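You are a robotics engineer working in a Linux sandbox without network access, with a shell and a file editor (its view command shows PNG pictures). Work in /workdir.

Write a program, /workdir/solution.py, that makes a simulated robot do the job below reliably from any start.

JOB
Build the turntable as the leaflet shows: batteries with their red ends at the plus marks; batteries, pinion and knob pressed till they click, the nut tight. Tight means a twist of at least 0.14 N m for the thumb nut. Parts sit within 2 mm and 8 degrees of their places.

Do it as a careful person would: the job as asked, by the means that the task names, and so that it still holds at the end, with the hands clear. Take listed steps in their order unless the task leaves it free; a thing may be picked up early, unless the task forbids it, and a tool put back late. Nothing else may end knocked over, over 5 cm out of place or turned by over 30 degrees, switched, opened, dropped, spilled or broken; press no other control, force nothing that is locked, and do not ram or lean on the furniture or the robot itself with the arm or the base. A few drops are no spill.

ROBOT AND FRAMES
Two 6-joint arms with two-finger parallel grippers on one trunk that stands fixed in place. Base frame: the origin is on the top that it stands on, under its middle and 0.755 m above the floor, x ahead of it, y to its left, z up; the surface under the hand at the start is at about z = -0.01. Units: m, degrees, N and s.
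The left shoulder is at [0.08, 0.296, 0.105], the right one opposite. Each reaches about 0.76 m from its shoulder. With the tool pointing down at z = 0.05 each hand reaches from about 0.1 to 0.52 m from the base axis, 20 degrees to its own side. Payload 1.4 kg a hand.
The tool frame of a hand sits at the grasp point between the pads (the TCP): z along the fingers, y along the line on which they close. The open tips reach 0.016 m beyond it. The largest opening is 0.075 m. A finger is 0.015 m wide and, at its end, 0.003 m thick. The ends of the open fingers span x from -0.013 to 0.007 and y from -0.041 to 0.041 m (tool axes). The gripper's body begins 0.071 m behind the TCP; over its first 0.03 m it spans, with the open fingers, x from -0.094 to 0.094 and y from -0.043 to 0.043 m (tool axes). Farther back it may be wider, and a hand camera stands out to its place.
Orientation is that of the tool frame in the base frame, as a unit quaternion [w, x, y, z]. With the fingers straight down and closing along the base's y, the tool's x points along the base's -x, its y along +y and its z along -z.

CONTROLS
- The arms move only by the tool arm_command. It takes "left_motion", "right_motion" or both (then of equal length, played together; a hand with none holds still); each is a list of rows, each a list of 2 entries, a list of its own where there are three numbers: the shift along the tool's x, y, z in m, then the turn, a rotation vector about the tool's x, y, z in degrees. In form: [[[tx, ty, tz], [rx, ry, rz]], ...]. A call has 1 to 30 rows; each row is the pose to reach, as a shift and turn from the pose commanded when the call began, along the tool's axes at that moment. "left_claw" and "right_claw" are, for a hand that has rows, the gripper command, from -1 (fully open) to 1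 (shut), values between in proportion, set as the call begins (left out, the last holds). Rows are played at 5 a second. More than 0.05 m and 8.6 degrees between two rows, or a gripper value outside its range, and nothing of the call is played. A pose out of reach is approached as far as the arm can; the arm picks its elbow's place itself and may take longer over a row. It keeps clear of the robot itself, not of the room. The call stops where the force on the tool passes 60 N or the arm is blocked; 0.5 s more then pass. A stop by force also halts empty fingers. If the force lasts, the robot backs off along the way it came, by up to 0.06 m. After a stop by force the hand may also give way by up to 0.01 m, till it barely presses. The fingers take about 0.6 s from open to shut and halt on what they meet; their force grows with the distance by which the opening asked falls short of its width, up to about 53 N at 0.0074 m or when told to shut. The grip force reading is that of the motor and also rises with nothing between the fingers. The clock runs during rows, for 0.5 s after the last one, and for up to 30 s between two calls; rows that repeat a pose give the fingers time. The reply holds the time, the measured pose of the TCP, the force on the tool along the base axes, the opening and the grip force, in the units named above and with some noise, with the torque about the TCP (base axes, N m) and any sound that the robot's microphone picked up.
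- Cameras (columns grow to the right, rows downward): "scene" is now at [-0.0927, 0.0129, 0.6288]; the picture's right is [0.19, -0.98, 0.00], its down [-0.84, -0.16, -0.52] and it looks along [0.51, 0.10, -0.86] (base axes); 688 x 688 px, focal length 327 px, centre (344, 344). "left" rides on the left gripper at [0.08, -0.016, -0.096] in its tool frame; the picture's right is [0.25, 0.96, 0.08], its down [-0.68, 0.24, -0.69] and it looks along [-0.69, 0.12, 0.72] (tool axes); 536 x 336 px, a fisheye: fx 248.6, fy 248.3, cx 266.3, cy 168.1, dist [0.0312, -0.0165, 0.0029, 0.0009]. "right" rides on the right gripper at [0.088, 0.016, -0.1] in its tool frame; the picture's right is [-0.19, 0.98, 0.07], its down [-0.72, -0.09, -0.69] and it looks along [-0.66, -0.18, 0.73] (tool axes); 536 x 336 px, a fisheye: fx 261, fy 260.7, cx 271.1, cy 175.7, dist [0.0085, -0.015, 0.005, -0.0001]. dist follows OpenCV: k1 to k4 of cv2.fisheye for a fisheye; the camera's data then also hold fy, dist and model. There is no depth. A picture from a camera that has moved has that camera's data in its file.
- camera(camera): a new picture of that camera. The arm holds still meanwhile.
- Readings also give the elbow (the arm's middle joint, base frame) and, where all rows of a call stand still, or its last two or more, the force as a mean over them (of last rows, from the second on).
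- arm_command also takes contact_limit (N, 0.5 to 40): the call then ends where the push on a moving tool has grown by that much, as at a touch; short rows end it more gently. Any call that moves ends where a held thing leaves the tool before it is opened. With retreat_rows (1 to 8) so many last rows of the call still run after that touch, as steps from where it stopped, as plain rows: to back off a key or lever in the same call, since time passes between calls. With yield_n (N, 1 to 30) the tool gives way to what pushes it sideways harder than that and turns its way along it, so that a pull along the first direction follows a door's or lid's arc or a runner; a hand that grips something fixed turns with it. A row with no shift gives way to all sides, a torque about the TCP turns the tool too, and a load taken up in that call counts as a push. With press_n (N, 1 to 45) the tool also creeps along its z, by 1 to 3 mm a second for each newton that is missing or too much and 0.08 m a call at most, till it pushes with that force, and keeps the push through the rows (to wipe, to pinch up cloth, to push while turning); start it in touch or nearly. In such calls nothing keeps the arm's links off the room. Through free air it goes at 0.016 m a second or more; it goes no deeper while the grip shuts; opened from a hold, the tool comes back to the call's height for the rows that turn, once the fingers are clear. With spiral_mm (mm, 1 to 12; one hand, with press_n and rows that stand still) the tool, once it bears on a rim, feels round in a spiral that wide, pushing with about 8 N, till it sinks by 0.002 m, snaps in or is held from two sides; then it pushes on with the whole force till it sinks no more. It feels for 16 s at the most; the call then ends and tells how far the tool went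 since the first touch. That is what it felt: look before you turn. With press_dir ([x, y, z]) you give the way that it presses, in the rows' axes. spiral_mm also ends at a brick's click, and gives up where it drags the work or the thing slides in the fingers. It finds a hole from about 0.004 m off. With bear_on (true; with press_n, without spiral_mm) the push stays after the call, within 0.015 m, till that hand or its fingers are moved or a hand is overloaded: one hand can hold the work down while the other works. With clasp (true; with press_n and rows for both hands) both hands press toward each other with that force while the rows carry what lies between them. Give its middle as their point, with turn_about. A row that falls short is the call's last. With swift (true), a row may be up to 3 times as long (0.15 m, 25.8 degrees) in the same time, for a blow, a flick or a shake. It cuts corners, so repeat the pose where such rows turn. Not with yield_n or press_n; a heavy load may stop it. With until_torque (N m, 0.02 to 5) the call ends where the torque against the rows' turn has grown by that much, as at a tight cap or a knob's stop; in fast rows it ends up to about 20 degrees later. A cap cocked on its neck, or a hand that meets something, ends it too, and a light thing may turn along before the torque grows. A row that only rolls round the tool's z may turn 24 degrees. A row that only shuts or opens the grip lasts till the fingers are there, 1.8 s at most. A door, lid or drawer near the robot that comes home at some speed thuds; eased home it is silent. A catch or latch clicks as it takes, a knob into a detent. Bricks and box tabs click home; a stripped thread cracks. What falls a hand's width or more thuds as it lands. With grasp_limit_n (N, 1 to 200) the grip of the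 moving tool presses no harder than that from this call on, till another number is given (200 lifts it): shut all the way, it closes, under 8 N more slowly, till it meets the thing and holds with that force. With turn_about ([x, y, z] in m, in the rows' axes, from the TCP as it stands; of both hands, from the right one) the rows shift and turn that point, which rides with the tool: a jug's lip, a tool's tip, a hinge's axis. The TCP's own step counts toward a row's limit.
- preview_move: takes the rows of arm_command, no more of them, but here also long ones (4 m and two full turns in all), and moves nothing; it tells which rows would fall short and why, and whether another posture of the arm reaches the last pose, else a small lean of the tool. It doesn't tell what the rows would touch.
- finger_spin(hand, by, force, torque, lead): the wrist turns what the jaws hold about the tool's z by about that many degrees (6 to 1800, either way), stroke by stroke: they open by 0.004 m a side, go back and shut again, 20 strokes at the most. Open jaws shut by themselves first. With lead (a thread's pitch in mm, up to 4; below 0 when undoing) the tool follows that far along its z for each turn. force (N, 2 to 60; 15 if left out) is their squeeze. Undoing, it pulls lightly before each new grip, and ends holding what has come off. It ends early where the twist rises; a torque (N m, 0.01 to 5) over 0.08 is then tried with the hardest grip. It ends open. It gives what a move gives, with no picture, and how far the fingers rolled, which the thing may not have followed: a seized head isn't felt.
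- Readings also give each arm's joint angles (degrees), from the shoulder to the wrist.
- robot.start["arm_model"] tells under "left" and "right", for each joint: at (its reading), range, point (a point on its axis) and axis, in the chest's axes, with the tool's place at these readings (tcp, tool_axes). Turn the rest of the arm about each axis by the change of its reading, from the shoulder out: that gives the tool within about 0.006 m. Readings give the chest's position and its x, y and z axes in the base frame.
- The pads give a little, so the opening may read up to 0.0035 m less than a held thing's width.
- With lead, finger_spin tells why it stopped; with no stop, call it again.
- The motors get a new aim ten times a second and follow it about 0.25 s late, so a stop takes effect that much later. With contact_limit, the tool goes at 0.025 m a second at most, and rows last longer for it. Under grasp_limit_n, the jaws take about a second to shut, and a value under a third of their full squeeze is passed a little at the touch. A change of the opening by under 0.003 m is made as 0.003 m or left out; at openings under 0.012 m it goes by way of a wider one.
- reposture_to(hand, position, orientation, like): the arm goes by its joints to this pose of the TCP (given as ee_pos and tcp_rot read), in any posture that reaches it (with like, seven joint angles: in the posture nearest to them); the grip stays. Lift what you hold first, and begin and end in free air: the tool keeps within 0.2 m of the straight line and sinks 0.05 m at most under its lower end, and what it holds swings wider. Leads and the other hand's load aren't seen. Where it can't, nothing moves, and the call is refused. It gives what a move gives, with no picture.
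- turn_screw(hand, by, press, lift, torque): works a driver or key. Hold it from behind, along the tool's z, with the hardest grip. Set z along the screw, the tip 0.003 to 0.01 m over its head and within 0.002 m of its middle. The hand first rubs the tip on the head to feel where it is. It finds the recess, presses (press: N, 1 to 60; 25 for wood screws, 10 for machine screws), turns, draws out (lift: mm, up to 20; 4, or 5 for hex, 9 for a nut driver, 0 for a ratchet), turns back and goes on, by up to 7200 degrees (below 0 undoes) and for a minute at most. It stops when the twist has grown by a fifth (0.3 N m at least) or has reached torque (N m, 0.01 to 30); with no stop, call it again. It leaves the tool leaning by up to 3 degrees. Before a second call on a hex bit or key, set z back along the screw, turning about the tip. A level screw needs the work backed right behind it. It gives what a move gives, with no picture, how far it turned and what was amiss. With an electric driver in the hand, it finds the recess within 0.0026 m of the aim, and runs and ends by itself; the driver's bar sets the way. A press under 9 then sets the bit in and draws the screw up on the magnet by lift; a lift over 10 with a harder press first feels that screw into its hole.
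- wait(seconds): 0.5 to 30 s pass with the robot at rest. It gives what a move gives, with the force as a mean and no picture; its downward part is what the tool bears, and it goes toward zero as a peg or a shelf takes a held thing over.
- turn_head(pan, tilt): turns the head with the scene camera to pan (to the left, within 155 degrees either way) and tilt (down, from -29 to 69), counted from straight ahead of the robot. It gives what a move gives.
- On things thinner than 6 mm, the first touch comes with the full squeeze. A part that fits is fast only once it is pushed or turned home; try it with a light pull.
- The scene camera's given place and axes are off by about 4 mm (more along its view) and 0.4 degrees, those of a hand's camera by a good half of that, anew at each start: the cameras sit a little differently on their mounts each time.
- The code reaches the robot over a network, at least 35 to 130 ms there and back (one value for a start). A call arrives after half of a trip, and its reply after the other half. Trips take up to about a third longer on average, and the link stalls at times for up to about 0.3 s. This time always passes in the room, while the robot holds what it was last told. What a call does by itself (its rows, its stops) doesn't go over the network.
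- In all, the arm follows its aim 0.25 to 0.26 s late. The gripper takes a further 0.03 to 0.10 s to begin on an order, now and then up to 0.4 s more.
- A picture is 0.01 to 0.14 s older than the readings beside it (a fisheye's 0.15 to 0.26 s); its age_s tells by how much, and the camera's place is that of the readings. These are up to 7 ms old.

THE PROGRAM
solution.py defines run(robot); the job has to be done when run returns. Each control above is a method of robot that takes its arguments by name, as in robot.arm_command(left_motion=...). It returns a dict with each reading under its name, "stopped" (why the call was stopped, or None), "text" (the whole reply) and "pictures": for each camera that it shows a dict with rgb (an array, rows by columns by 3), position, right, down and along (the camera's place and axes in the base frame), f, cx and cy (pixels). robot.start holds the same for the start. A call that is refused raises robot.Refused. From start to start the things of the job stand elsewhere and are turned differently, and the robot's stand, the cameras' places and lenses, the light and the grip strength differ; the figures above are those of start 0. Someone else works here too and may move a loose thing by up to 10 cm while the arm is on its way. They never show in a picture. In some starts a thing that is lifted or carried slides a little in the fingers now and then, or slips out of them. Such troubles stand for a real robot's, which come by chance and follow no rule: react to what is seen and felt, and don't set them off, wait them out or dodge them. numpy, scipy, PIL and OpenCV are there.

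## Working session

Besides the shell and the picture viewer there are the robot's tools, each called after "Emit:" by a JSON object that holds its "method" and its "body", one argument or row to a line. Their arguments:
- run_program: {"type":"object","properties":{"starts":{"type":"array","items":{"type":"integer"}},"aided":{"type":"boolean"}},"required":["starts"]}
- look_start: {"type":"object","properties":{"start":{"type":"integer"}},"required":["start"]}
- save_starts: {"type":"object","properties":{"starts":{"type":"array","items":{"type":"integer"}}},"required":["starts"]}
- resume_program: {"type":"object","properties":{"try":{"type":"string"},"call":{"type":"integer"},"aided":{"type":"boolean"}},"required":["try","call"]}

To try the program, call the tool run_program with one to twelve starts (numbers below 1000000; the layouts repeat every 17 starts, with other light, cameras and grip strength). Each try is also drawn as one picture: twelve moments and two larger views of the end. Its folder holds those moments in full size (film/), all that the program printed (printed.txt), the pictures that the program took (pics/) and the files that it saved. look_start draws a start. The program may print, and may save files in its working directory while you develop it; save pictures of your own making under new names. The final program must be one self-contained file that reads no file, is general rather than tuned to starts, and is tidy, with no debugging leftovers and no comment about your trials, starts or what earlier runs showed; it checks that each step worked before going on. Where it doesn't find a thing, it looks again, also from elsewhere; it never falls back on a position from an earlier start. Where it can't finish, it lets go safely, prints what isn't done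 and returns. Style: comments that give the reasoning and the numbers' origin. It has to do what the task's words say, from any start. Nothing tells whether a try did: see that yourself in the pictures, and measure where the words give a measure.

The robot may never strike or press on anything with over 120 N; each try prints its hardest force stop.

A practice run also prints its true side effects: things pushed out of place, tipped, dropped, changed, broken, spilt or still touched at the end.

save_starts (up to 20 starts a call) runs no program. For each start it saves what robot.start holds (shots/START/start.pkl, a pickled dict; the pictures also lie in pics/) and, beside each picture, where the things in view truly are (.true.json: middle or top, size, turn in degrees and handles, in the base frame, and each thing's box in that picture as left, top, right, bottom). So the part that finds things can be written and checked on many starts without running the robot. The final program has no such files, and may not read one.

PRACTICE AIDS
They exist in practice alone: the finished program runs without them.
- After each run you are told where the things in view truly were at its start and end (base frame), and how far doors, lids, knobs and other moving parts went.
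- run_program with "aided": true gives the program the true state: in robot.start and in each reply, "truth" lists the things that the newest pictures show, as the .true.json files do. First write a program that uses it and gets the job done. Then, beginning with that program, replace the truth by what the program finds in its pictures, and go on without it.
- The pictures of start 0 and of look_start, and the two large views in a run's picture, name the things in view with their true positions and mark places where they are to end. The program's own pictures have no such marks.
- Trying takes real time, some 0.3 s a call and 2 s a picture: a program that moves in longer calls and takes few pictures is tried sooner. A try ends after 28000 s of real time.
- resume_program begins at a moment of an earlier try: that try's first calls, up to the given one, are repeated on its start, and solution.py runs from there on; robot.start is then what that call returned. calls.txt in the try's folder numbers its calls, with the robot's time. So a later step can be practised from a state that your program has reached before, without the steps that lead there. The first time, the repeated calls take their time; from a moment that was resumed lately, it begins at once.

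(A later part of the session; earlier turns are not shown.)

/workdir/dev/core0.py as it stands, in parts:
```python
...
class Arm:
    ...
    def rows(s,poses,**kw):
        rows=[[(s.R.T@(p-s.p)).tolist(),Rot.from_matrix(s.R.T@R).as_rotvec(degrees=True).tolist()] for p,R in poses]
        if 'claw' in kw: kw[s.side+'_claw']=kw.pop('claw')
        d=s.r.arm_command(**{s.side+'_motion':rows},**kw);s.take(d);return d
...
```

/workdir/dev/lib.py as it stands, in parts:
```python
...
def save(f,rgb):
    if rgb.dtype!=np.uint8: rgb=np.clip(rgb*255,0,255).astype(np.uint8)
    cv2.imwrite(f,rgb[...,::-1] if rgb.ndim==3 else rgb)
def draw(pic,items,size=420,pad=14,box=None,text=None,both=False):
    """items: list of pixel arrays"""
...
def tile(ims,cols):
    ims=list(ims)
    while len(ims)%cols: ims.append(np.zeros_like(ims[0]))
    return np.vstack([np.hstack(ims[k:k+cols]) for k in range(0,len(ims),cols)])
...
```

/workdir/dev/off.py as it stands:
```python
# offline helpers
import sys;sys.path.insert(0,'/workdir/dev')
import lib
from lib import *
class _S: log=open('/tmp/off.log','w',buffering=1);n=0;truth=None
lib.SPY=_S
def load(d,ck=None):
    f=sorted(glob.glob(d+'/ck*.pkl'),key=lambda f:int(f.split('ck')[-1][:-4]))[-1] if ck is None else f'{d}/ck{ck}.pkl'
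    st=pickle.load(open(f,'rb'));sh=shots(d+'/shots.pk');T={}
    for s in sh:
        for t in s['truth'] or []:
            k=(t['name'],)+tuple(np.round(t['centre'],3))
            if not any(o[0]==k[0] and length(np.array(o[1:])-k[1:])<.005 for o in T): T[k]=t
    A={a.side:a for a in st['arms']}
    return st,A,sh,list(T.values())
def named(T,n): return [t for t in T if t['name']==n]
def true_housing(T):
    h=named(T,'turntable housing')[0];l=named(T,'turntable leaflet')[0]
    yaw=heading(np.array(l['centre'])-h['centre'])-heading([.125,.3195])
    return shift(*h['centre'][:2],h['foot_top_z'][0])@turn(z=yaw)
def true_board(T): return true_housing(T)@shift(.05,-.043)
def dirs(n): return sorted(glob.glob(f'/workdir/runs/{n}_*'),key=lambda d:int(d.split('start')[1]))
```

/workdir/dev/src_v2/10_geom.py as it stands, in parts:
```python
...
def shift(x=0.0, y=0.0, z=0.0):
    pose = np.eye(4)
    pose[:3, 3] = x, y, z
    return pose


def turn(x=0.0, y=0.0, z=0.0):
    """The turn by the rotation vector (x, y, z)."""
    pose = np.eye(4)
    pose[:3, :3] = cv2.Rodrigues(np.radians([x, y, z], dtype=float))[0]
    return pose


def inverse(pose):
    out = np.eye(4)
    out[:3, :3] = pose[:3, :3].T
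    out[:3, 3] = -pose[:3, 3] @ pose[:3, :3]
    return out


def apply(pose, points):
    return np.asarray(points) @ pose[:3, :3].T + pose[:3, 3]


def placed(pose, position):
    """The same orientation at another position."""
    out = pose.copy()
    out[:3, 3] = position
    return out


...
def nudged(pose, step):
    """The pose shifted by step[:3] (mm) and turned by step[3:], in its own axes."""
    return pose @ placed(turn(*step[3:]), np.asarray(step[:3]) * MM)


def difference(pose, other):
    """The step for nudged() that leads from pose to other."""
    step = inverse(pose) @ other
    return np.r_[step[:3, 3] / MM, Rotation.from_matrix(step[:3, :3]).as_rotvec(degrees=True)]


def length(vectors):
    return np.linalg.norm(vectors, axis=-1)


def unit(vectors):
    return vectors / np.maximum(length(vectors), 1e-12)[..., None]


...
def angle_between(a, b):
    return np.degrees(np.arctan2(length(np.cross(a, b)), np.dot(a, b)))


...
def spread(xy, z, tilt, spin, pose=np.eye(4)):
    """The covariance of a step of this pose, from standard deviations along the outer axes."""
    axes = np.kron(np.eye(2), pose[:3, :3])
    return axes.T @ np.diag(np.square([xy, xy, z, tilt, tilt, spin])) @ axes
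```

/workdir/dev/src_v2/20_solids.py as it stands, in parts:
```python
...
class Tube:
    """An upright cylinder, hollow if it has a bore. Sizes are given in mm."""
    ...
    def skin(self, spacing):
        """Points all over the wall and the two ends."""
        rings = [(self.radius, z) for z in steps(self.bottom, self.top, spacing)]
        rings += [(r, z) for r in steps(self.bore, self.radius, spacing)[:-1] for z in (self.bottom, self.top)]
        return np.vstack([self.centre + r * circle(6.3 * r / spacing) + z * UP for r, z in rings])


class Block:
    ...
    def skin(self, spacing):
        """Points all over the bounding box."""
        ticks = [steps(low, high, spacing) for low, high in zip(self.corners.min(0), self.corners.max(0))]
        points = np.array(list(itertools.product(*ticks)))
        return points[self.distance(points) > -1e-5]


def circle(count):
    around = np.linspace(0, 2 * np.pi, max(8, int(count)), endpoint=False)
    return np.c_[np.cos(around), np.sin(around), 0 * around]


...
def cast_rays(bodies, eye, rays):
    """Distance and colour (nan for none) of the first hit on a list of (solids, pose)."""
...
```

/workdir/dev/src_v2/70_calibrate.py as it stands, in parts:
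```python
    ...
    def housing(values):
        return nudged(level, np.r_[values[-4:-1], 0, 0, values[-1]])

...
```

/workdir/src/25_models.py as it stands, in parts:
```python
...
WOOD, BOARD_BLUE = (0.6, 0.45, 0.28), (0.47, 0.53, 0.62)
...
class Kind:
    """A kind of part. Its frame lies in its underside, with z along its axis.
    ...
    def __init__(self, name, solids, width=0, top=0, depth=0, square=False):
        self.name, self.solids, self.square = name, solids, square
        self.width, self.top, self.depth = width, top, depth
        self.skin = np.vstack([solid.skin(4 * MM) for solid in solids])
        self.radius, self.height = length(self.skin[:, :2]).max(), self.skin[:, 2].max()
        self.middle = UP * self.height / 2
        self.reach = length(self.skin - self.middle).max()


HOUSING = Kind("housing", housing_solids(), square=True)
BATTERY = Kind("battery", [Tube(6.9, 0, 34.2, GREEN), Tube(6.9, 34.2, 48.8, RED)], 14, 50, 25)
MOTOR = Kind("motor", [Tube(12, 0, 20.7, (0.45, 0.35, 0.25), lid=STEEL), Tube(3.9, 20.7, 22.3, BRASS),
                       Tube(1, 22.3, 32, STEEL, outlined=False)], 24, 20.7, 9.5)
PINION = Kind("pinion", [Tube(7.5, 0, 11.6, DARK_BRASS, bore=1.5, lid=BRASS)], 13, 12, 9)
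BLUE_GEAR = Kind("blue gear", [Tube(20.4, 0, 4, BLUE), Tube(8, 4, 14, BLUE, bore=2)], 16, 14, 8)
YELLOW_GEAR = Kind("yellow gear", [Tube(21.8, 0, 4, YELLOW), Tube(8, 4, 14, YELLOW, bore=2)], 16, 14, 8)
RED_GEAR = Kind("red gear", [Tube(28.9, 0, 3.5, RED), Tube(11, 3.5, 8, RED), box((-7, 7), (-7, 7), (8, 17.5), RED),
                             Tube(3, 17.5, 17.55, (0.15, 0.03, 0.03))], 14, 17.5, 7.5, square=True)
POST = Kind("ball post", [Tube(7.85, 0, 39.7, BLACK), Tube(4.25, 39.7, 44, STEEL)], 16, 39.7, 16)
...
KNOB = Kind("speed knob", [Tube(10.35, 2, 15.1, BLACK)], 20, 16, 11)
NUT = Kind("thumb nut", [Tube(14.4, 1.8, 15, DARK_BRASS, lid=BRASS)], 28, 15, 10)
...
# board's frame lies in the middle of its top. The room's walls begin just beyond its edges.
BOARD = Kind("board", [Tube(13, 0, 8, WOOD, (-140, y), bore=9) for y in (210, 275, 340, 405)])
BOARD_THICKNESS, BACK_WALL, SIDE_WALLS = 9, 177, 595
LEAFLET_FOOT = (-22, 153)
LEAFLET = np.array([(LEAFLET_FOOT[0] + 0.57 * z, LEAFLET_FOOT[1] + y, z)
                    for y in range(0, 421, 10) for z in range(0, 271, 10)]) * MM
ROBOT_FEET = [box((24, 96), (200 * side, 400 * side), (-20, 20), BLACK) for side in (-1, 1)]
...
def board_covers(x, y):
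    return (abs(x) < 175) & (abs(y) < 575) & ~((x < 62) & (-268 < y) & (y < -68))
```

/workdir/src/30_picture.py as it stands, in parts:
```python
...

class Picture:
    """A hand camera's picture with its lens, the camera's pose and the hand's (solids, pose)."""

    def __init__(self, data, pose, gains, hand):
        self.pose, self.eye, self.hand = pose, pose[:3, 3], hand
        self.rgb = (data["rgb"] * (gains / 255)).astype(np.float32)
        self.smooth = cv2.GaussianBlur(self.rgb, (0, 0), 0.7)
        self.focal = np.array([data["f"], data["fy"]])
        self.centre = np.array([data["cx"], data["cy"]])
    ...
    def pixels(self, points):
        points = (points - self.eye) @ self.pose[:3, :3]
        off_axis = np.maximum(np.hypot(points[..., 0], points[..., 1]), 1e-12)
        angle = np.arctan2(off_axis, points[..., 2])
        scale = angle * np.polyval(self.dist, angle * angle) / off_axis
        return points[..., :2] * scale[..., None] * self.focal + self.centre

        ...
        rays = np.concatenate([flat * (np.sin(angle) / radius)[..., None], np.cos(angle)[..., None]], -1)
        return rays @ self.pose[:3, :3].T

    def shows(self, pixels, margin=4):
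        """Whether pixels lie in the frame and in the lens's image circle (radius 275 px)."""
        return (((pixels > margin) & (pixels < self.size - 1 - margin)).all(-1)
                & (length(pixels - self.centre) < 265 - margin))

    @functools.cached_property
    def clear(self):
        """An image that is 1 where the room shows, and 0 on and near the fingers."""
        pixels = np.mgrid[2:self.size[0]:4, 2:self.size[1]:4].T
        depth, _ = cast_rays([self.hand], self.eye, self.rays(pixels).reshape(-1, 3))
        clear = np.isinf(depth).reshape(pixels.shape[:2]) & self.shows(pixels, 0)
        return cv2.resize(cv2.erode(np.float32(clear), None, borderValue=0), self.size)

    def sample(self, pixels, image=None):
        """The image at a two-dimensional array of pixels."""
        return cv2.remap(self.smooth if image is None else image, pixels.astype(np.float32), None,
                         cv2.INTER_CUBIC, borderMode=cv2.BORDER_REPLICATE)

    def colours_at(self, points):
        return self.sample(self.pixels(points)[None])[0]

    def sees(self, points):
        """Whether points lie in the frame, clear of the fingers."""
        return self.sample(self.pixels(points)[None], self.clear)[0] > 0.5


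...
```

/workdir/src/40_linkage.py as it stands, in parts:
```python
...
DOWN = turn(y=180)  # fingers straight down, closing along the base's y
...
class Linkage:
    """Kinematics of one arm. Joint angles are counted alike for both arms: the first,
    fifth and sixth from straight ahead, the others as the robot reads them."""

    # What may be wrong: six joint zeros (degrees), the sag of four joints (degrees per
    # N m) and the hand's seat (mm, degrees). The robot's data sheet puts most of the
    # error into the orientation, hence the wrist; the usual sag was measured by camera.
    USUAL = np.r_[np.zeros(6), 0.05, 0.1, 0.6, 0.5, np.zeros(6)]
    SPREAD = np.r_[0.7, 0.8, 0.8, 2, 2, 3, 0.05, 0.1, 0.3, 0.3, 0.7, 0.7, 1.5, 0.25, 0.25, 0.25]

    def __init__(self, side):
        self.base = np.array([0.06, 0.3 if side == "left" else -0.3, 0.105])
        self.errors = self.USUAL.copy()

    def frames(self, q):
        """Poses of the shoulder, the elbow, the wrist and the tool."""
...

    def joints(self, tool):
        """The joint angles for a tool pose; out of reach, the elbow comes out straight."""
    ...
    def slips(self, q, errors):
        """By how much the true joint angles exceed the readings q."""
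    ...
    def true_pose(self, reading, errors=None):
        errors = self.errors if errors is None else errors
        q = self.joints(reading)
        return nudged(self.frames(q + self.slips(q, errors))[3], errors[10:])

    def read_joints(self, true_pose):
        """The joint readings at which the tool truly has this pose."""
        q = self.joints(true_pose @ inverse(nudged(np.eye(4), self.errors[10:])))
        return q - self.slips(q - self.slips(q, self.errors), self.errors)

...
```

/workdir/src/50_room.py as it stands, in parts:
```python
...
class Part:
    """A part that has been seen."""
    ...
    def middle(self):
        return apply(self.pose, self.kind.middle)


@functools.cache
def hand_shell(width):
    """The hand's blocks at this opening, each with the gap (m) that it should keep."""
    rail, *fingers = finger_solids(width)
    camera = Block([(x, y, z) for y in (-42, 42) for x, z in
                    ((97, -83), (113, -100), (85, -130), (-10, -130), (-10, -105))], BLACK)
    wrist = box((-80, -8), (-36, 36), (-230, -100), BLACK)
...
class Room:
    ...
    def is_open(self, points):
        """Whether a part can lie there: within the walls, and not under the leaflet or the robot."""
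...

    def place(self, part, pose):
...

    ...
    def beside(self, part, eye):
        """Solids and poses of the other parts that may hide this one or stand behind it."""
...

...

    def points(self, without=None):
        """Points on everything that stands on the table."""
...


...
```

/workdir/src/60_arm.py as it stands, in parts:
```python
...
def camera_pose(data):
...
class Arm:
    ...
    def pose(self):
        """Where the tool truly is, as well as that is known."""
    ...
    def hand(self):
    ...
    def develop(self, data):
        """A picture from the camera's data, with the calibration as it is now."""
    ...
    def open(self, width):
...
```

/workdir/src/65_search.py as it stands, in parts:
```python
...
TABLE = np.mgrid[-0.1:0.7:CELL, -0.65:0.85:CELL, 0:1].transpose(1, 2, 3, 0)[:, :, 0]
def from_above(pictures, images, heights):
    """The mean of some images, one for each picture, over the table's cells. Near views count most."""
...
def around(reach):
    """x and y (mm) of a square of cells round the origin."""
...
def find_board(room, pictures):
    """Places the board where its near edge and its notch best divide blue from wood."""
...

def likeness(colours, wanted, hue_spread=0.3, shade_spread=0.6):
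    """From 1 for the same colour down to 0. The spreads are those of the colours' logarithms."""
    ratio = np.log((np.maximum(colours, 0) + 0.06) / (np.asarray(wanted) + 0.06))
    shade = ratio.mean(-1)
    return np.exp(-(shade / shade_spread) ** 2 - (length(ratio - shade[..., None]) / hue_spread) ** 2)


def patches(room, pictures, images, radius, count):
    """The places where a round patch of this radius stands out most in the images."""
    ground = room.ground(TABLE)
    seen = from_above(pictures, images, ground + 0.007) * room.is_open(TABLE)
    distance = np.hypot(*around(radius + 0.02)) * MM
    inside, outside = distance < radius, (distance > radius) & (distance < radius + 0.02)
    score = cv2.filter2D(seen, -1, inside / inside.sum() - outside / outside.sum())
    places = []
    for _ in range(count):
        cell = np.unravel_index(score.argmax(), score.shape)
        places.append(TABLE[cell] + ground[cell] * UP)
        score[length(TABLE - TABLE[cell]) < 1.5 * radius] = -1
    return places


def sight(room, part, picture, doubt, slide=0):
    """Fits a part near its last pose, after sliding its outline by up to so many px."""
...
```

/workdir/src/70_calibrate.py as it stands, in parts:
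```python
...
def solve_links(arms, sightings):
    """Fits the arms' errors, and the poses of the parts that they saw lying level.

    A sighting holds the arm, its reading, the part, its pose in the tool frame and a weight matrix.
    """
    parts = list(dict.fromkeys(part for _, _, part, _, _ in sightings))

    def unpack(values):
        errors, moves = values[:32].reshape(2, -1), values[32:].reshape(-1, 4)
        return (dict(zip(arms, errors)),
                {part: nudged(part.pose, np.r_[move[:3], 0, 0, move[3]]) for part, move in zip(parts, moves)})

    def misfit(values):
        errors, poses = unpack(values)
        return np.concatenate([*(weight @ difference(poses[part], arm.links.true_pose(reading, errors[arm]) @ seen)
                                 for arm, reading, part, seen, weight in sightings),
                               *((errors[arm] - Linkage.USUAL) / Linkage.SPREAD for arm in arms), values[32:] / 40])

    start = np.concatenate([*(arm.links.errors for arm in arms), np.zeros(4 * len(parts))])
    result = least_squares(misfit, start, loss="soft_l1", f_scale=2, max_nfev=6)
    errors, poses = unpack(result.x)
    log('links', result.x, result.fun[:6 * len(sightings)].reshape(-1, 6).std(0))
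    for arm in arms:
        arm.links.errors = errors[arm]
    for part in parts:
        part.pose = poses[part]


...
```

```bash
cd /workdir && for s in 23 12 4 7; do echo == $s; tail -6 runs/030_start$s/log.txt | cut -c1-420; done; grep -c "^route" runs/030_start15/log.txt; grep "^sight" runs/030_start34/log.txt | tail -13
```

```text
== 23
view [0.2  0.08 0.  ] 0.0
route 0 6
  #103 t173.2 l 7 [ 94.7 -80.3  -5.3]  -> [203.8  75.4 121.8] F [1.7, -1.3, 0.9] w 75.0 0.1  
  #104 camera left
view [0.08 0.08 0.  ] 1.541640600892063
route 25.4 19
== 12
view [ 0.17  0.09 -0.  ] 0.0
route 0 6
  #99 t170.0 l 7 [ 94.2 -73.    5.9]  -> [160.5 106.8 124.7] F [1.7, -1.0, 0.5] w 75.0 0.1  
  #100 camera left
view [ 0.05  0.1  -0.  ] 3.0241006075206966
route 27.6 19
== 4
  #71 camera right
sight housing [-4.99  0.49  1.82] [0.45 0.17 0.09] 0.84 807
links [-0.4  -0.71 -0.37 -1.66  0.17 -0.16  0.08  0.11  0.6   0.14 -0.39  0.17 -0.43 -0.08 -0.21 -0.02 -0.43 -0.53 -0.36 -0.77 -0.01  1.34  0.08  0.07  0.62  0.51 -0.16  0.34 -0.35 -0.13 -0.37 -0.04 -0.88 -1.73  0.19 -0.41
 -2.91  0.13 -0.51 -0.48] [0.34 0.66 0.66 0.74 0.67 0.59]
route 0.5 14
  #72 t121.4 r 15 [ 26.1 189.8 -11.1]  -> [142.9 196.7 103.3] F [1.1, -3.4, -0.7] w 74.9 0.1  right hand out of reach, approached as far as the arm can: row 9 (row 9: the arm would meet the other arm; short by 0.008 m and 3.0 degrees)
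== 7
route 0.2 8
  #41 t58.9 l 9 [-51.9  -5.6  55.8]  -> [203.7 189.2 107.1] F [0.3, 1.4, 0.7] w 75.1 0.1  
  #42 camera left
sight housing [-0.89 -2.36 -0.28] [-0.81  0.48 -0.25] 0.93 819
links [ 0.   -0.72 -0.17 -2.87  2.5   3.23  0.09  0.07  0.23  0.14 -0.61 -0.06  0.35 -0.18 -0.45 -0.01 -0.    0.   -0.    0.    0.    0.    0.05  0.1   0.6   0.5  -0.   -0.    0.    0.    0.   -0.   -0.75 -0.07 -0.51 -0.23] [0.78 0.77 0.45 1.12 1.   0.55]
route inf 0
50
sight housing [-0.1   0.15  0.25] [-0.18  0.12  0.13] 0.89 777
sight platter [  0.19  13.05 -20.76] [-6.72  1.03  2.57] 0.86 250
sight platter [ 2.28  4.32 15.32] [ 0.74  0.79 -1.16] 0.45 191
sight platter [ 19.27 -12.38  26.31] [ 1.89 -4.08 -1.06] 0.44 167
sight platter [ 3.39 -7.54 -7.69] [-3.67 -0.59  1.2 ] 0.81 181
sight platter [-2.12  8.71 -4.58] [-2.29  0.64  1.62] 0.86 182
sight platter [ 0.52  4.87 15.1 ] [-0.09 -0.76  1.09] 0.78 270
sight platter [ 0.74 -0.71  0.37] [ 0.3  -0.18 -3.53] 0.87 209
sight platter [0.67 2.57 0.05] [ 0.33 -0.01  2.64] 0.85 230
sight housing [29.01  3.84  3.63] [1.45 0.06 0.09] 0.83 759
sight housing [ 5.21  4.53 -1.03] [ 1.03 -0.3   0.02] 0.75 420
sight housing [-1.14 -0.62 -0.92] [0.57 0.97 0.36] 0.81 992
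sight housing [ 0.5  -2.7  -1.99] [0.21 0.18 0.13] 0.69 354
```

```bash
cd /workdir && cat > /tmp/a.py <<'E'
import sys;sys.path.insert(0,'/workdir/dev')
from off import *
xs=np.arange(.21,-.42,-.001);ys=np.arange(.64,-.64,-.001)
G=np.stack([*np.meshgrid(xs,ys,indexing='ij'),np.zeros((len(xs),len(ys)))],-1)
S=0;W=1e-6
for d in dirs('030'):
    if len(glob.glob(d+'/ck*'))<1: continue
    st,A,sh,T=load(d);room=st['room'];P=apply(room.housing.pose@shift(.05,-.043),G)
    print(d[-7:],difference(true_housing(T),room.housing.pose)[[0,1,2,5]],difference(room.housing.pose,room.board.pose)[[0,1,5]],(room.parts[2].middle-named(T,'platter')[0]['centre'])*1e3)
    for s in sh:
        p=A[s['cam']].develop(s);px=p.pixels(P);w=(p.sample(px,p.clear).clip(0,1)*(.25/length(P-p.eye))**8)[...,None];S=S+w*p.sample(px);W=W+w
m=np.ascontiguousarray(np.clip(S/W*270,0,255).astype(np.uint8));np.save('/tmp/avg.npy',S/W)
for v in np.arange(-.6,.61,.1):
    u=int(round((.64-v)/.001));cv2.line(m,(u,0),(u,999),(0,0,0),1);cv2.putText(m,'%.1f'%v,(u+2,12),0,.4,(255,255,0))
    u=int(round((.21-v)/.001));cv2.line(m,(0,u),(1999,u),(0,0,0),1);cv2.putText(m,'%.1f'%v,(2,u-2),0,.4,(255,255,0))
save('/tmp/m.png',m)
E
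python /tmp/a.py
```

```text
start12 [ 7.1   0.09 -3.15 -0.96] [ 46.96 -34.14   0.31] [ 0.5  -1.68 -4.42]
start15 [-3.62 -2.65 -1.5  -1.24] [ 47.29 -34.45   0.45] [-8.99 -4.72 -3.95]
start18 [ 4.88  0.84 -1.86 -0.67] [ 48.03 -36.31   0.39] [ 3.58 -2.88 -3.56]
start20 [ 0.58 -1.13  1.73 -1.17] [ 47.56 -36.95   0.22] [-8.55 -4.62  0.34]
start23 [-12.04   1.51   1.59   0.52] [ 46.18 -36.01   0.21] [-5.64  0.71 -2.  ]
start26 [-9.42  7.41 -2.27  1.05] [ 48.54 -39.98   0.35] [ 3.65  6.78 -3.6 ]
start34 [-3.91 10.34  0.25  2.07] [ 47.86 -34.7    0.33] [17.56 14.86 -0.64]
start47 [ 5.59 -3.59 -2.35 -0.92] [ 48.01 -34.68   0.24] [ 2.45 -5.72 -2.59]
```

View /tmp/m.png

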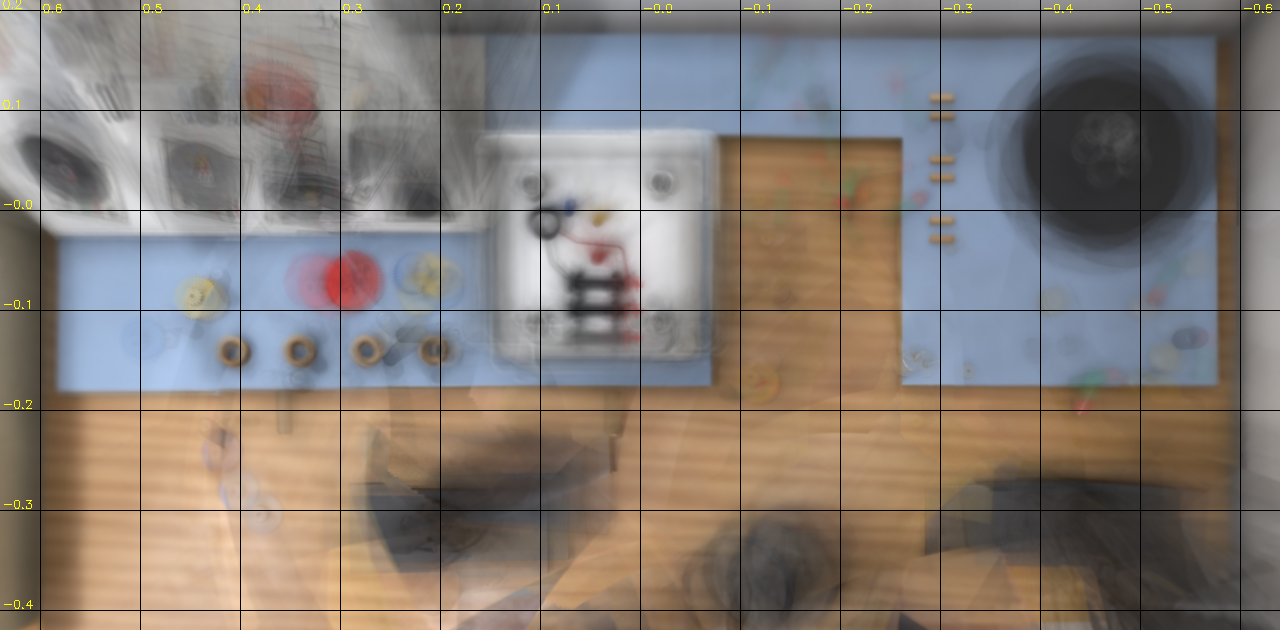

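```bash
cd /workdir && python - <<'E'
p='src/25_models.py';s=open(p).read()
s=s.replace('''BOARD = Kind("board", [Tube(13, 0, 8, WOOD, (-140, y), bore=9) for y in (210, 275, 340, 405)])''','''BOARD = Kind("board", [*(Tube(15, 0, 9, WOOD, (-136.3, y), bore=9) for y in (203, 270, 337, 404)),
                       *(box((x - 2.5, x + 2.5), (-316.5, -292.5), (0, 5), WOOD)
                         for x in (113.4, 94.4, 52.4, 33.4, -9.6, -28.6))])''')
s=s.replace("LEAFLET_FOOT = (-22, 153)","LEAFLET_FOOT = (-19, 153)").replace("range(0, 421, 10)","range(0, 431, 10)")
s=s.replace("(abs(y) < 575) & ~((x < 62) & (-268 < y) & (y < -68))","(abs(y) < 579) & ~((x < 74) & (-264 < y) & (y < -73))")
open(p,'w').write(s)
E
cat > /tmp/a.py <<'E'
import sys;sys.path.insert(0,'/workdir/dev')
from off import *
for d in dirs('030'):
    if len(glob.glob(d+'/ck*'))<2: continue
    st,A,sh,T=load(d);room=st['room'];H=room.housing;P=room.parts[2]
    tp=named(T,'platter')[0];TP=placed(P.pose,np.r_[tp['centre'][:2],tp['foot_top_z'][0]]);TH=true_housing(T)@turn(z=-.3)
    for side,a in A.items():
        S=[]
        for s in sh:
            if s['cam']!=side: continue
            p=a.develop(s)
            for part,tr in((H,TH),(P,TP)):
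                if length(p.eye-part.middle)>.42: continue
                f=sight(room,part,p,spread(8,8,2,3),8)
                if f.support>.7 and f.count>120: S.append((camera_pose(s)@inverse(a.given_mount),inverse(p.hand[1])@f.pose,np.linalg.inv(np.linalg.cholesky(f.doubt+spread(1,1,.2,.2 if part is H else 9))),tr))
        def mis(v,k): return np.concatenate([*(W@difference(tr,shift(*v[16:]*MM)@a.links.true_pose(r,v[:16])@seen) for r,seen,W,tr in S),(v[:16]-Linkage.USUAL)/Linkage.SPREAD/2,v[16:]/k])
        r=[least_squares(mis,np.r_[a.links.errors,0,0,0],args=(k,),loss='soft_l1',f_scale=2,max_nfev=10) for k in(.01,10)]
        print(d[-2:],side[0],len(S),'cost',round(r[0].cost),round(r[1].cost),'was',a.links.errors[:3],'now',r[1].x[:10],'base',r[1].x[16:])
E
python /tmp/a.py
```

```text
15 l 24 cost 84 59 was [-0.42 -0.46  0.13] now [ 0.26 -0.56  0.24  0.19  0.02  1.52  0.05  0.1   0.41 -0.51] base [ 3.7   0.35 -0.01]
15 r 26 cost 159 88 was [-1.12 -1.    0.62] now [-0.68 -0.41 -0.32  1.47  1.11  1.91  0.11  0.11  0.7   0.56] base [5.61 0.85 0.66]
18 l 26 cost 79 55 was [-0.33  0.2  -0.51] now [-0.21 -0.29 -0.42 -0.16  1.54  0.24  0.03  0.    0.47  0.02] base [-2.96 -2.8  -1.93]
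18 r 29 cost 82 78 was [-0.2  -0.61 -0.02] now [ 0.11 -0.83 -0.11 -0.65  0.22  2.57  0.08  0.07  0.46  0.07] base [-1.42  0.17 -0.33]
20 l 26 cost 90 88 was [ 0.32 -0.45 -0.59] now [ 0.41 -0.61  0.02 -0.08 -0.84  1.21  0.05 -0.01  0.48 -0.24] base [-0.01  0.65 -2.71]
20 r 22 cost 124 58 was [-0.22 -1.02 -0.18] now [ 0.85 -1.18 -0.16  1.85 -1.11 -3.8   0.13  0.02  0.67  0.3 ] base [ 8.36 -3.18 -3.67]
26 l 24 cost 346 96 was [ 1.37 -0.36  0.5 ] now [ 0.01 -0.79  1.29  2.27  0.84  0.11  0.02  0.01  0.4  -1.35] base [15.13 -2.37 -1.61]
26 r 26 cost 65 56 was [ 1.96 -0.76  0.12] now [ 0.56 -1.45  0.24 -0.95 -1.87  0.99  0.11  0.08  0.61  0.4 ] base [-0.86  2.03 -0.85]
34 l 25 cost 218 40 was [ 2.86 -0.37 -0.43] now [ 0.33 -0.59 -0.49  2.53  0.32  0.09  0.07  0.13  0.56 -0.02] base [11.03 -0.61 -2.13]
34 r 25 cost 293 78 was [ 2.51 -1.76  0.07] now [ 0.1  -2.03  0.51 -4.41 -0.31  0.23  0.14  0.06  0.59  0.34] base [-15.74   1.62   0.49]
47 l 26 cost 98 62 was [ 0.43 -0.3  -0.31] now [ 0.83 -0.59 -0.19 -0.99 -1.8   0.66  0.04  0.01  0.51  0.2 ] base [-4.75  1.25 -1.18]
47 r 26 cost 84 58 was [-0.22 -0.98  0.03] now [ 0.21 -1.51  0.75 -1.56 -0.46  3.02  0.12  0.07  0.6   0.5 ] base [-1.49  3.3   2.1 ]
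```

```bash
cd /workdir && sed -i 's/^        print(d\[-2:\].*/        OUT.append((a.links,r[1].x))/; s/^for d in dirs/OUT=[]\nfor d in dirs/; s/for k in(.01,10)\]/for k in(10,)]*2/' /tmp/a.py && cat >> /tmp/a.py <<'E'
for x in(.2,.3,.4):
  for y in(.3,.2,.1):
    E=np.array([(shift(*v[16:]*MM)@l.true_pose(placed(DOWN,[x,y*np.sign(l.base[1]),.05]),v[:16]))[:3,3]-[x,y*np.sign(l.base[1]),.05] for l,v in OUT])*1e3
    print(x,y,E.mean(0),E.std(0))
V=np.array([v for l,v in OUT]);print(V.mean(0),V.std(0))
E
python /tmp/a.py
```

```text
0.2 0.3 [ 0.65 -0.45  1.07] [0.8  1.27 0.62]
0.2 0.2 [1.02 0.76 1.2 ] [1.52 3.91 0.6 ]
0.2 0.1 [1.33 1.44 1.32] [3.   5.69 0.71]
0.3 0.3 [ 0.35 -0.04  1.39] [0.82 0.76 0.51]
0.3 0.2 [0.65 0.74 1.3 ] [0.98 2.71 0.55]
0.3 0.1 [0.97 1.35 1.  ] [1.87 4.46 0.82]
0.4 0.3 [0.24 0.36 0.78] [0.78 0.73 1.02]
0.4 0.2 [0.51 0.93 0.59] [0.82 2.1  1.1 ]
0.4 0.1 [0.84 1.44 0.06] [1.41 3.6  1.42]
[ 0.23 -0.9   0.11 -0.04 -0.19  0.73  0.08  0.05  0.54  0.02 -0.23 -0.   -1.66 -0.03 -0.23 -0.01  1.39  0.1  -0.93] [0.41 0.5  0.5  1.86 1.04 1.65 0.04 0.05 0.1  0.51 0.29 0.54 0.93 0.16 0.21 0.07 7.78 1.92 1.54]
```

```bash
cd /workdir
python - <<'E'
p='src/40_linkage.py';s=open(p).read()
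a=s.index('    # What may be wrong');b=s.index('    def __init__')
s=s[:a]+'''    # What may be wrong: six joint zeros (degrees), the sag of four joints (degrees per N m), the
    # hand's seat (mm, degrees) and the foot's place (mm). Means and spreads are measured by camera.
    USUAL = np.r_[0, -0.9, 0, 0, 0, 0, 0.08, 0.05, 0.55, 0.1, 0, 0, -1.5, np.zeros(6)]
    SPREAD = np.r_[0.6, 0.7, 0.7, 2.2, 1.6, 2.5, 0.05, 0.07, 0.2, 0.5, 0.6, 0.6, 1.2, 0.25, 0.25, 0.25, 12, 6, 4]

'''+s[b:]
s=s.replace("return nudged(self.frames(q + self.slips(q, errors))[3], errors[10:])","return shift(*errors[16:] * MM) @ nudged(self.frames(q + self.slips(q, errors))[3], errors[10:16])")
s=s.replace("q = self.joints(true_pose @ inverse(nudged(np.eye(4), self.errors[10:])))","q = self.joints(shift(*-self.errors[16:] * MM) @ true_pose @ inverse(nudged(np.eye(4), self.errors[10:16])))")
s=s.replace('''    def read_joints(self''','''    def oddity(self, errors):
        """How unusual such errors are, in standard deviations. Straight ahead of the
        shoulder, the readings are set to give the fingertips' place within about 2 mm."""
        home = placed(DOWN, self.base + [0.24, 0, -0.055])
        return np.r_[(errors - self.USUAL) / self.SPREAD, difference(home, self.true_pose(home, errors))[:3] / 2]

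    def read_joints(self''')
open(p,'w').write(s)
p='src/70_calibrate.py';s=open(p).read()
s=s.replace('''        errors, moves = values[:32].reshape(2, -1), values[32:].reshape(-1, 4)
''','''        errors, moves = values[:split].reshape(2, -1), values[split:].reshape(-1, 4)
''').replace('''sightings))

    def unpack''','''sightings))
    split = 2 * len(Linkage.USUAL)

    def unpack''').replace("*((errors[arm] - Linkage.USUAL) / Linkage.SPREAD for arm in arms), values[32:] / 40])","*(arm.links.oddity(errors[arm]) for arm in arms), values[split:] / 40])")
open(p,'w').write(s)
E
cat > dev/recal.py <<'E'
# redo the calibration of runs/030 offline with the current model; cache the result
import sys;sys.path.insert(0,'/workdir/dev')
from off import *
for d in dirs('030'):
    if len(glob.glob(d+'/ck*'))<1: continue
    st,A,sh,T=load(d);room=st['room'];H=room.housing;P=room.parts[2];arms=st['arms'];S=[]
    for a in arms: a.links.errors=np.r_[a.links.errors,0,0,0]
    for i,s in enumerate(sh[16:38]):
        a=A[s['cam']];part=P if 10<=i<18 else H;p=a.develop(s);f=sight(room,part,p,spread(30,30,6,10),15)
        if f.support>.6: S.append((a,camera_pose(s)@inverse(a.given_mount),part,inverse(p.hand[1])@f.pose,np.linalg.inv(np.linalg.cholesky(f.doubt+spread(1,1,.2,.2)))))
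    for k in range(3): solve_links(arms,S)
    room.board.pose[2,3]=H.pose[2,3];find_board(room,[A[s['cam']].develop(s) for s in sh[2:38]])
    print(d[-7:],difference(true_housing(T),H.pose)[[0,1,2,5]],difference(H.pose,room.board.pose)[[0,1,5]],(P.middle-named(T,'platter')[0]['centre'])*1e3)
    pickle.dump(st,open(d+'/ck999.pkl','wb'))
E
python dev/recal.py; grep -A1 "^links" /tmp/off.log | tail -1 | tail -c 50
```

```text
start12 [-0.68 -0.9  -0.79 -0.28] [ 47.06 -39.     0.14] [ 0.12 -1.27 -2.16]
start15 [-0.4  -0.84  0.01 -0.62] [ 48.56 -39.6    0.33] [ 0.98 -0.81 -2.43]
start18 [ 0.92 -0.09 -0.06 -0.42] [ 46.86 -40.59   0.14] [-0.55 -1.3  -1.65]
start20 [ 0.7   0.76  0.12 -0.78] [ 47.21 -39.16   0.33] [-2.78 -2.09 -1.1 ]
start23 [-0.5  -0.79  0.6  -0.29] [ 47.44 -40.93   0.03] [-0.87 -1.93 -2.79]
start26 [ 1.29  0.39 -0.31 -0.41] [ 48.14 -40.07   0.06] [-1.2  -0.17 -1.6 ]
start34 [ 0.39 -0.09 -0.56 -0.5 ] [ 46.07 -39.77   0.15] [ 0.51 -2.27 -1.28]
start47 [-0.34 -0.35 -1.26 -0.7 ] [ 46.39 -38.85   0.27] [-1.81 -0.97 -1.34]
0.    0.    0.  ] [0.79 0.86 0.51 1.03 1.26 0.48]
```

```bash
cd /workdir && python - <<'E'
p='src/25_models.py';s=open(p).read()
s=s.replace('''        self.reach = length(self.skin - self.middle).max()
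''','''        self.reach = length(self.skin - self.middle).max()
        self.rolls = self.height > 1.2 * self.radius  # it can lie on its side
''')
open(p,'w').write(s)
p='src/30_picture.py';s=open(p).read()
s=s.replace('''    def sample(self, pixels, image=None):''','''    @functools.cached_property
    def standing_out(self):
        """An image that is near 1 where the colour differs from that of its surroundings."""
        small = np.uint8(255 * self.smooth[2::4, 2::4].clip(0, 1))
        return 1 - likeness(self.smooth, cv2.resize(cv2.medianBlur(small, 25), self.size) / np.float32(255), 0.2, 0.35)

    def sample(self, pixels, image=None):''')
p2='src/65_search.py';t=open(p2).read()
a=t.index('def likeness');b=t.index('def patches')
s=s.replace('class Picture:',t[a:b]+'class Picture:');t=t[:a]+t[b:]
t+='''

def resemblance(room, part, picture):
    """How well the picture's colours agree with the part's, from 0 to 1."""
    kind = part.kind
    core = apply(part.pose, kind.middle + 0.7 * (kind.skin[::1 + len(kind.skin) // 80] - kind.middle))
    rays = unit(core - picture.eye)
    depth, colours = cast_rays([(kind.solids, part.pose)], picture.eye, rays)
    shown = picture.sees(core) & (depth < cast_rays(room.beside(part, picture.eye), picture.eye, rays)[0])
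    return likeness(picture.colours_at(core)[shown], colours[shown], 0.5, 1.0).sum() / max(shown.sum(), 1)


def postures(kind, place):
    """The ways in which a part may lie with its main body over this place."""
    poses = [placed(turn(z=spin), place) for spin in ((0, 30, 60) if kind.square else (0,))]
    if kind.rolls:
        lying = shift(z=kind.radius) @ turn(y=90) @ shift(z=-kind.solids[0].top / 2)
        poses += [placed(turn(z=yaw), place) @ lying for yaw in range(0, 360, 20)]
    return poses


def examine(room, kind, place, pictures):
    """The best guess of a part of this kind near a place, and a mark for it from 0 to 1."""
    views = sorted((view for view in pictures if view.sees(place + 0.015 * circle(8)).all()),
                   key=lambda view: length(view.eye - place))[:4]
    guesses = sorted((Part(kind, pose) for pose in postures(kind, place)),
                     key=lambda part: -sum(resemblance(room, part, view) for view in views) - part.pose[2, 2])
    best = 0, None
    for part in guesses[:5]:
        doubt, marks = spread(4, 1.5, 6, 10, part.pose), []
        for view in views:
            fit = sight(room, part, view, doubt, slide=0 if marks else 8)
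            if fit.count:
                part.pose, doubt = fit.pose, fit.doubt + spread(1.2, 0.7, 0.3, 0.3, part.pose)
                marks.append((fit.support, resemblance(room, part, view)))
        if marks and np.prod(marks, 1).mean() > best[0]:
            best = np.prod(marks, 1).mean(), part
            part.marks = np.mean(marks, 0)
    return best


def candidates(room, kind, pictures, count):
    """Marks and guesses for the likeliest places of a kind of part, the best first."""
    body = kind.solids[0]
    images = [likeness(view.smooth, body.shades[0], 0.5, 1.0) * view.standing_out for view in pictures]
    found = [examine(room, kind, place, pictures) for place in patches(room, pictures, images, body.radius, count)]
    return sorted(found, key=lambda entry: -entry[0])
'''
t=t.replace('''    seen = from_above(pictures, images, ground + 0.007) * room.is_open(TABLE)
''','''    free = room.is_open(TABLE)
    for part in room.parts[1:]:
        free &= ~part.covers(TABLE)
    seen = from_above(pictures, images, ground + 0.007) * free
''').replace('''    distance = np.hypot(*around(radius + 0.02)) * MM
    inside, outside = distance < radius, (distance > radius) & (distance < radius + 0.02)
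''','''    distance = np.hypot(*around(radius + 0.015)) * MM
    inside, outside = distance < radius, (distance > radius) & (distance < radius + 0.015)
''').replace("< 1.5 * radius] = -1","< radius + 0.008] = -1")
open(p,'w').write(s);open(p2,'w').write(t)
p='src/50_room.py';s=open(p).read()
s=s.replace('''        return apply(self.pose, self.kind.middle)
''','''        return apply(self.pose, self.kind.middle)

    def covers(self, points):
        """Whether points lie under or over it."""
        sides = ConvexHull(apply(self.pose, self.kind.skin)[:, :2]).equations
        near = length((points - self.middle)[..., :2]) < self.kind.reach
        near[near] = (points[near][:, :2] @ sides[:, :2].T + sides[:, 2]).max(-1) < MM
        return near
''')
open(p,'w').write(s)
E
cat > dev/tf.py <<'E'
import sys;sys.path.insert(0,'/workdir/dev')
from off import *
KIT=[(RED_GEAR,1),(BLUE_GEAR,1),(YELLOW_GEAR,1),(BATTERY,3),(POST,4),(KNOB,1),(MOTOR,1),(NUT,1),(PINION,1)]
for d in sys.argv[1:]:
    st,A,sh,T=load('runs/'+d);room=st['room'];room.parts=room.parts[:3];P=[A[s['cam']].develop(s) for s in sh[38:]];print(d,len(P))
    for kind,n in KIT:
        t0=time.time();c=[e for e in candidates(room,kind,P,n+3) if e[1]];tr=named(T,kind.name);o=[]
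        for m,p in c:
            t=min(tr,key=lambda t:length(t['centre']-p.middle));e=length(t['centre']-p.middle)*1e3
            o.append(f"{m:.2f}({p.marks[0]:.2f}) "+(f"e{e:.0f} t{angle_between(p.pose[:3,2],UP):.0f}/{t['tilt']}" if e<25 else 'X'))
        room.parts+=[p for m,p in c[:n]]
        print(f'  {kind.name[:6]:6} {time.time()-t0:.0f}s',' | '.join(o[:n+2]))
E
python dev/tf.py 030_start18 030_start47 > /tmp/o1 & python dev/tf.py 030_start34 030_start26 >/tmp/o2; wait; cat /tmp/o1 /tmp/o2
```

```text
030_start18 26
  red ge 2s 0.28(0.98) e1 t0/0 | 0.04(0.31) X | 0.02(0.12) X
  blue g 1s 0.67(0.91) e1 t1/0 | 0.03(0.19) X | 0.02(0.12) X
  yellow 1s 0.25(0.79) e4 t2/0 | 0.12(0.24) X | 0.02(0.30) X
  batter 2s 0.80(0.98) e2 t89/0 | 0.71(0.90) e2 t92/0 | 0.51(0.70) e1 t89/0 | 0.45(0.66) e6 t88/0 | 0.27(0.69) e3 t90/0
  ball p 2s 0.67(0.76) e3 t2/0 | 0.60(0.65) e1 t0/0 | 0.50(0.55) e3 t1/0 | 0.38(0.45) X | 0.23(0.25) X | 0.22(0.29) X
  speed  1s 0.88(0.90) e3 t1/0 | 0.49(0.52) X | 0.40(0.45) X
  motor  2s 0.19(0.24) X | 0.18(0.22) X | 0.15(0.17) X
  thumb  1s 0.43(0.90) e2 t0/0 | 0.03(0.09) X | 0.02(0.14) X
  pinion 2s 0.41(0.78) e2 t1/0 | 0.14(0.49) X | 0.11(0.33) X
030_start47 26
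  red ge 2s 0.60(0.98) e2 t1/0 | 0.04(0.23) X | 0.03(0.17) X
  blue g 1s 0.24(0.45) e3 t1/0 | 0.02(0.20) X | 0.02(0.13) X
  yellow 1s 0.41(0.65) e2 t1/0 | 0.14(0.25) X | 0.01(0.06) X
  batter 3s 0.50(0.93) e1 t88/0 | 0.40(0.74) e1 t90/0 | 0.38(0.67) e6 t93/0 | 0.20(0.39) e13 t93/0 | 0.14(0.33) e13 t87/21
  ball p 2s 0.76(0.84) e2 t1/0 | 0.64(0.70) e2 t1/0 | 0.49(0.54) e3 t1/0 | 0.30(0.37) X | 0.20(0.27) X | 0.18(0.24) X
  speed  1s 0.46(0.54) X | 0.44(0.52) e1 t92/90
  motor  2s 0.28(0.39) X | 0.24(0.27) X | 0.20(0.29) X
  thumb  1s 0.70(0.81) e3 t2/0 | 0.04(0.08) X | 0.03(0.24) X
  pinion 2s 0.68(0.90) e3 t1/0 | 0.20(0.45) X | 0.10(0.30) X
030_start34 25
  red ge 2s 0.54(0.93) e2 t1/0 | 0.05(0.19) X | 0.01(0.27) X
  blue g 1s 0.41(0.75) e5 t1/0 | 0.03(0.35) X | 0.03(0.22) X
  yellow 1s 0.61(0.89) e2 t2/0 | 0.06(0.31) X | 0.05(0.23) X
  batter 2s 0.57(0.94) e4 t94/0 | 0.53(0.92) e4 t90/0 | 0.47(0.78) e9 t87/0 | 0.41(0.70) e2 t89/0 | 0.39(0.71) e3 t88/0
  ball p 2s 0.79(0.85) e2 t1/0 | 0.70(0.76) e2 t1/0 | 0.69(0.78) e3 t1/0 | 0.46(0.50) X | 0.19(0.25) X | 0.16(0.21) X
  speed  1s 0.79(0.82) e3 t0/0 | 0.46(0.47) X | 0.37(0.47) X
  motor  2s 0.21(0.35) X | 0.19(0.23) X | 0.17(0.23) X
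  thumb  1s 0.35(0.60) e2 t2/0 | 0.04(0.10) X | 0.01(0.13) X
  pinion 1s 0.62(0.93) e0 t0/0 | 0.13(0.67) X | 0.13(0.28) X
030_start26 25
  red ge 2s 0.67(0.97) e2 t2/0 | 0.03(0.27) X | 0.03(0.18) X
  blue g 1s 0.58(0.75) e9 t2/0 | 0.03(0.21) X | 0.03(0.22) X
  yellow 1s 0.72(0.96) e1 t3/0 | 0.07(0.16) X | 0.01(0.24) X
  batter 2s 0.53(0.74) e4 t93/0 | 0.50(0.86) e2 t89/0 | 0.49(0.68) e9 t88/0 | 0.47(0.83) e2 t89/0 | 0.24(0.47) e8 t88/15
  ball p 2s 0.70(0.76) e6 t2/0 | 0.51(0.58) e4 t2/0 | 0.39(0.45) e3 t2/0 | 0.36(0.43) X | 0.29(0.40) X | 0.21(0.26) X
  speed  1s 0.54(0.67) e2 t2/0 | 0.52(0.56) X | 0.34(0.40) X
  motor  1s 0.23(0.30) X | 0.22(0.28) X | 0.16(0.21) X
  thumb  1s 0.55(0.75) e2 t2/0 | 0.13(0.38) X | 0.11(0.72) X
  pinion 1s 0.77(0.89) e1 t0/0 | 0.17(0.41) X | 0.15(0.35) X
```

```bash
cd /workdir && cat > /tmp/a.py <<'E'
import sys;sys.path.insert(0,'/workdir/dev')
from off import *
K=[RED_GEAR,BLUE_GEAR,YELLOW_GEAR,BATTERY,POST,KNOB,MOTOR,NUT,PINION];rows=[]
for d in dirs('030'):
    if len(glob.glob(d+'/ck*'))<3: continue
    st,A,sh,T=load(d);P=[A[s['cam']].develop(s) for s in sh[38:]];print(d[-2:],A['left'].gains,A['right'].gains)
    for k in K:
        t=max(named(T,k.name),key=lambda t:t['tilt']);c=np.array(t['centre'])
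        V=sorted((v for v in P if v.sees(c+.015*circle(8)).all()),key=lambda v:length(v.eye-c))
        v=V[0];px=v.pixels(c);h=max(k.reach+.008,.024)*250/length(v.eye-c)
        rows.append(draw(v,[],140,0,[px-h,px+h],f'{d[-2:]} {length(v.eye-c):.2f} {length(V[3].eye-c):.2f}'))
save('/tmp/m.png',tile(rows,9))
E
python /tmp/a.py
```

```text
15 [1.14 1.22 1.24] [0.98 1.08 1.16]
18 [1.12 1.18 1.19] [1.43 1.37 1.47]
20 [1.19 1.2  1.34] [1.11 1.15 1.38]Traceback (most recent call last):
  File "/tmp/a.py", line 11, in <module>
    rows.append(draw(v,[],140,0,[px-h,px+h],f'{d[-2:]} {length(v.eye-c):.2f} {length(V[3].eye-c):.2f}'))
                                                                                     ~^^^
IndexError: list index out of range
```

View /tmp/m.png

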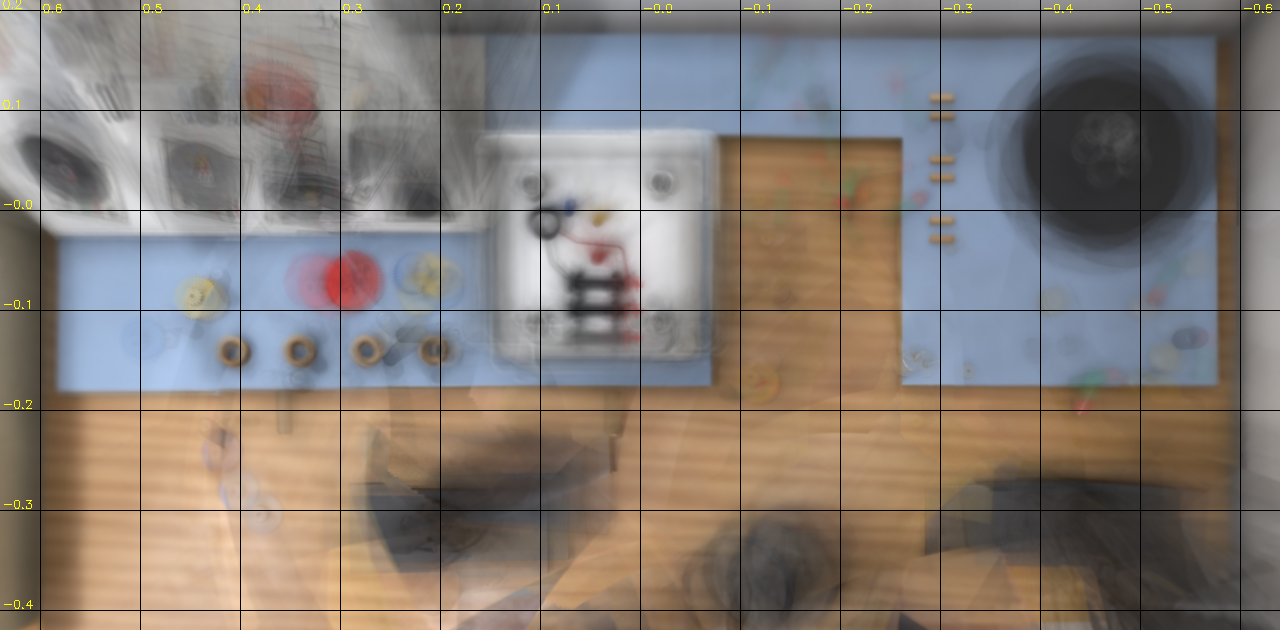

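```bash
cd /workdir && sed -i 's/V\[3\]/V[:4][-1]/' /tmp/a.py && python /tmp/a.py
```

```text
15 [1.14 1.22 1.24] [0.98 1.08 1.16]
18 [1.12 1.18 1.19] [1.43 1.37 1.47]
20 [1.19 1.2  1.34] [1.11 1.15 1.38]
26 [1.15 1.27 1.29] [1.3  1.39 1.36]
34 [1.14 1.12 1.32] [1.31 1.32 1.55]
47 [0.85 0.93 1.03] [0.88 0.95 1.08]
```

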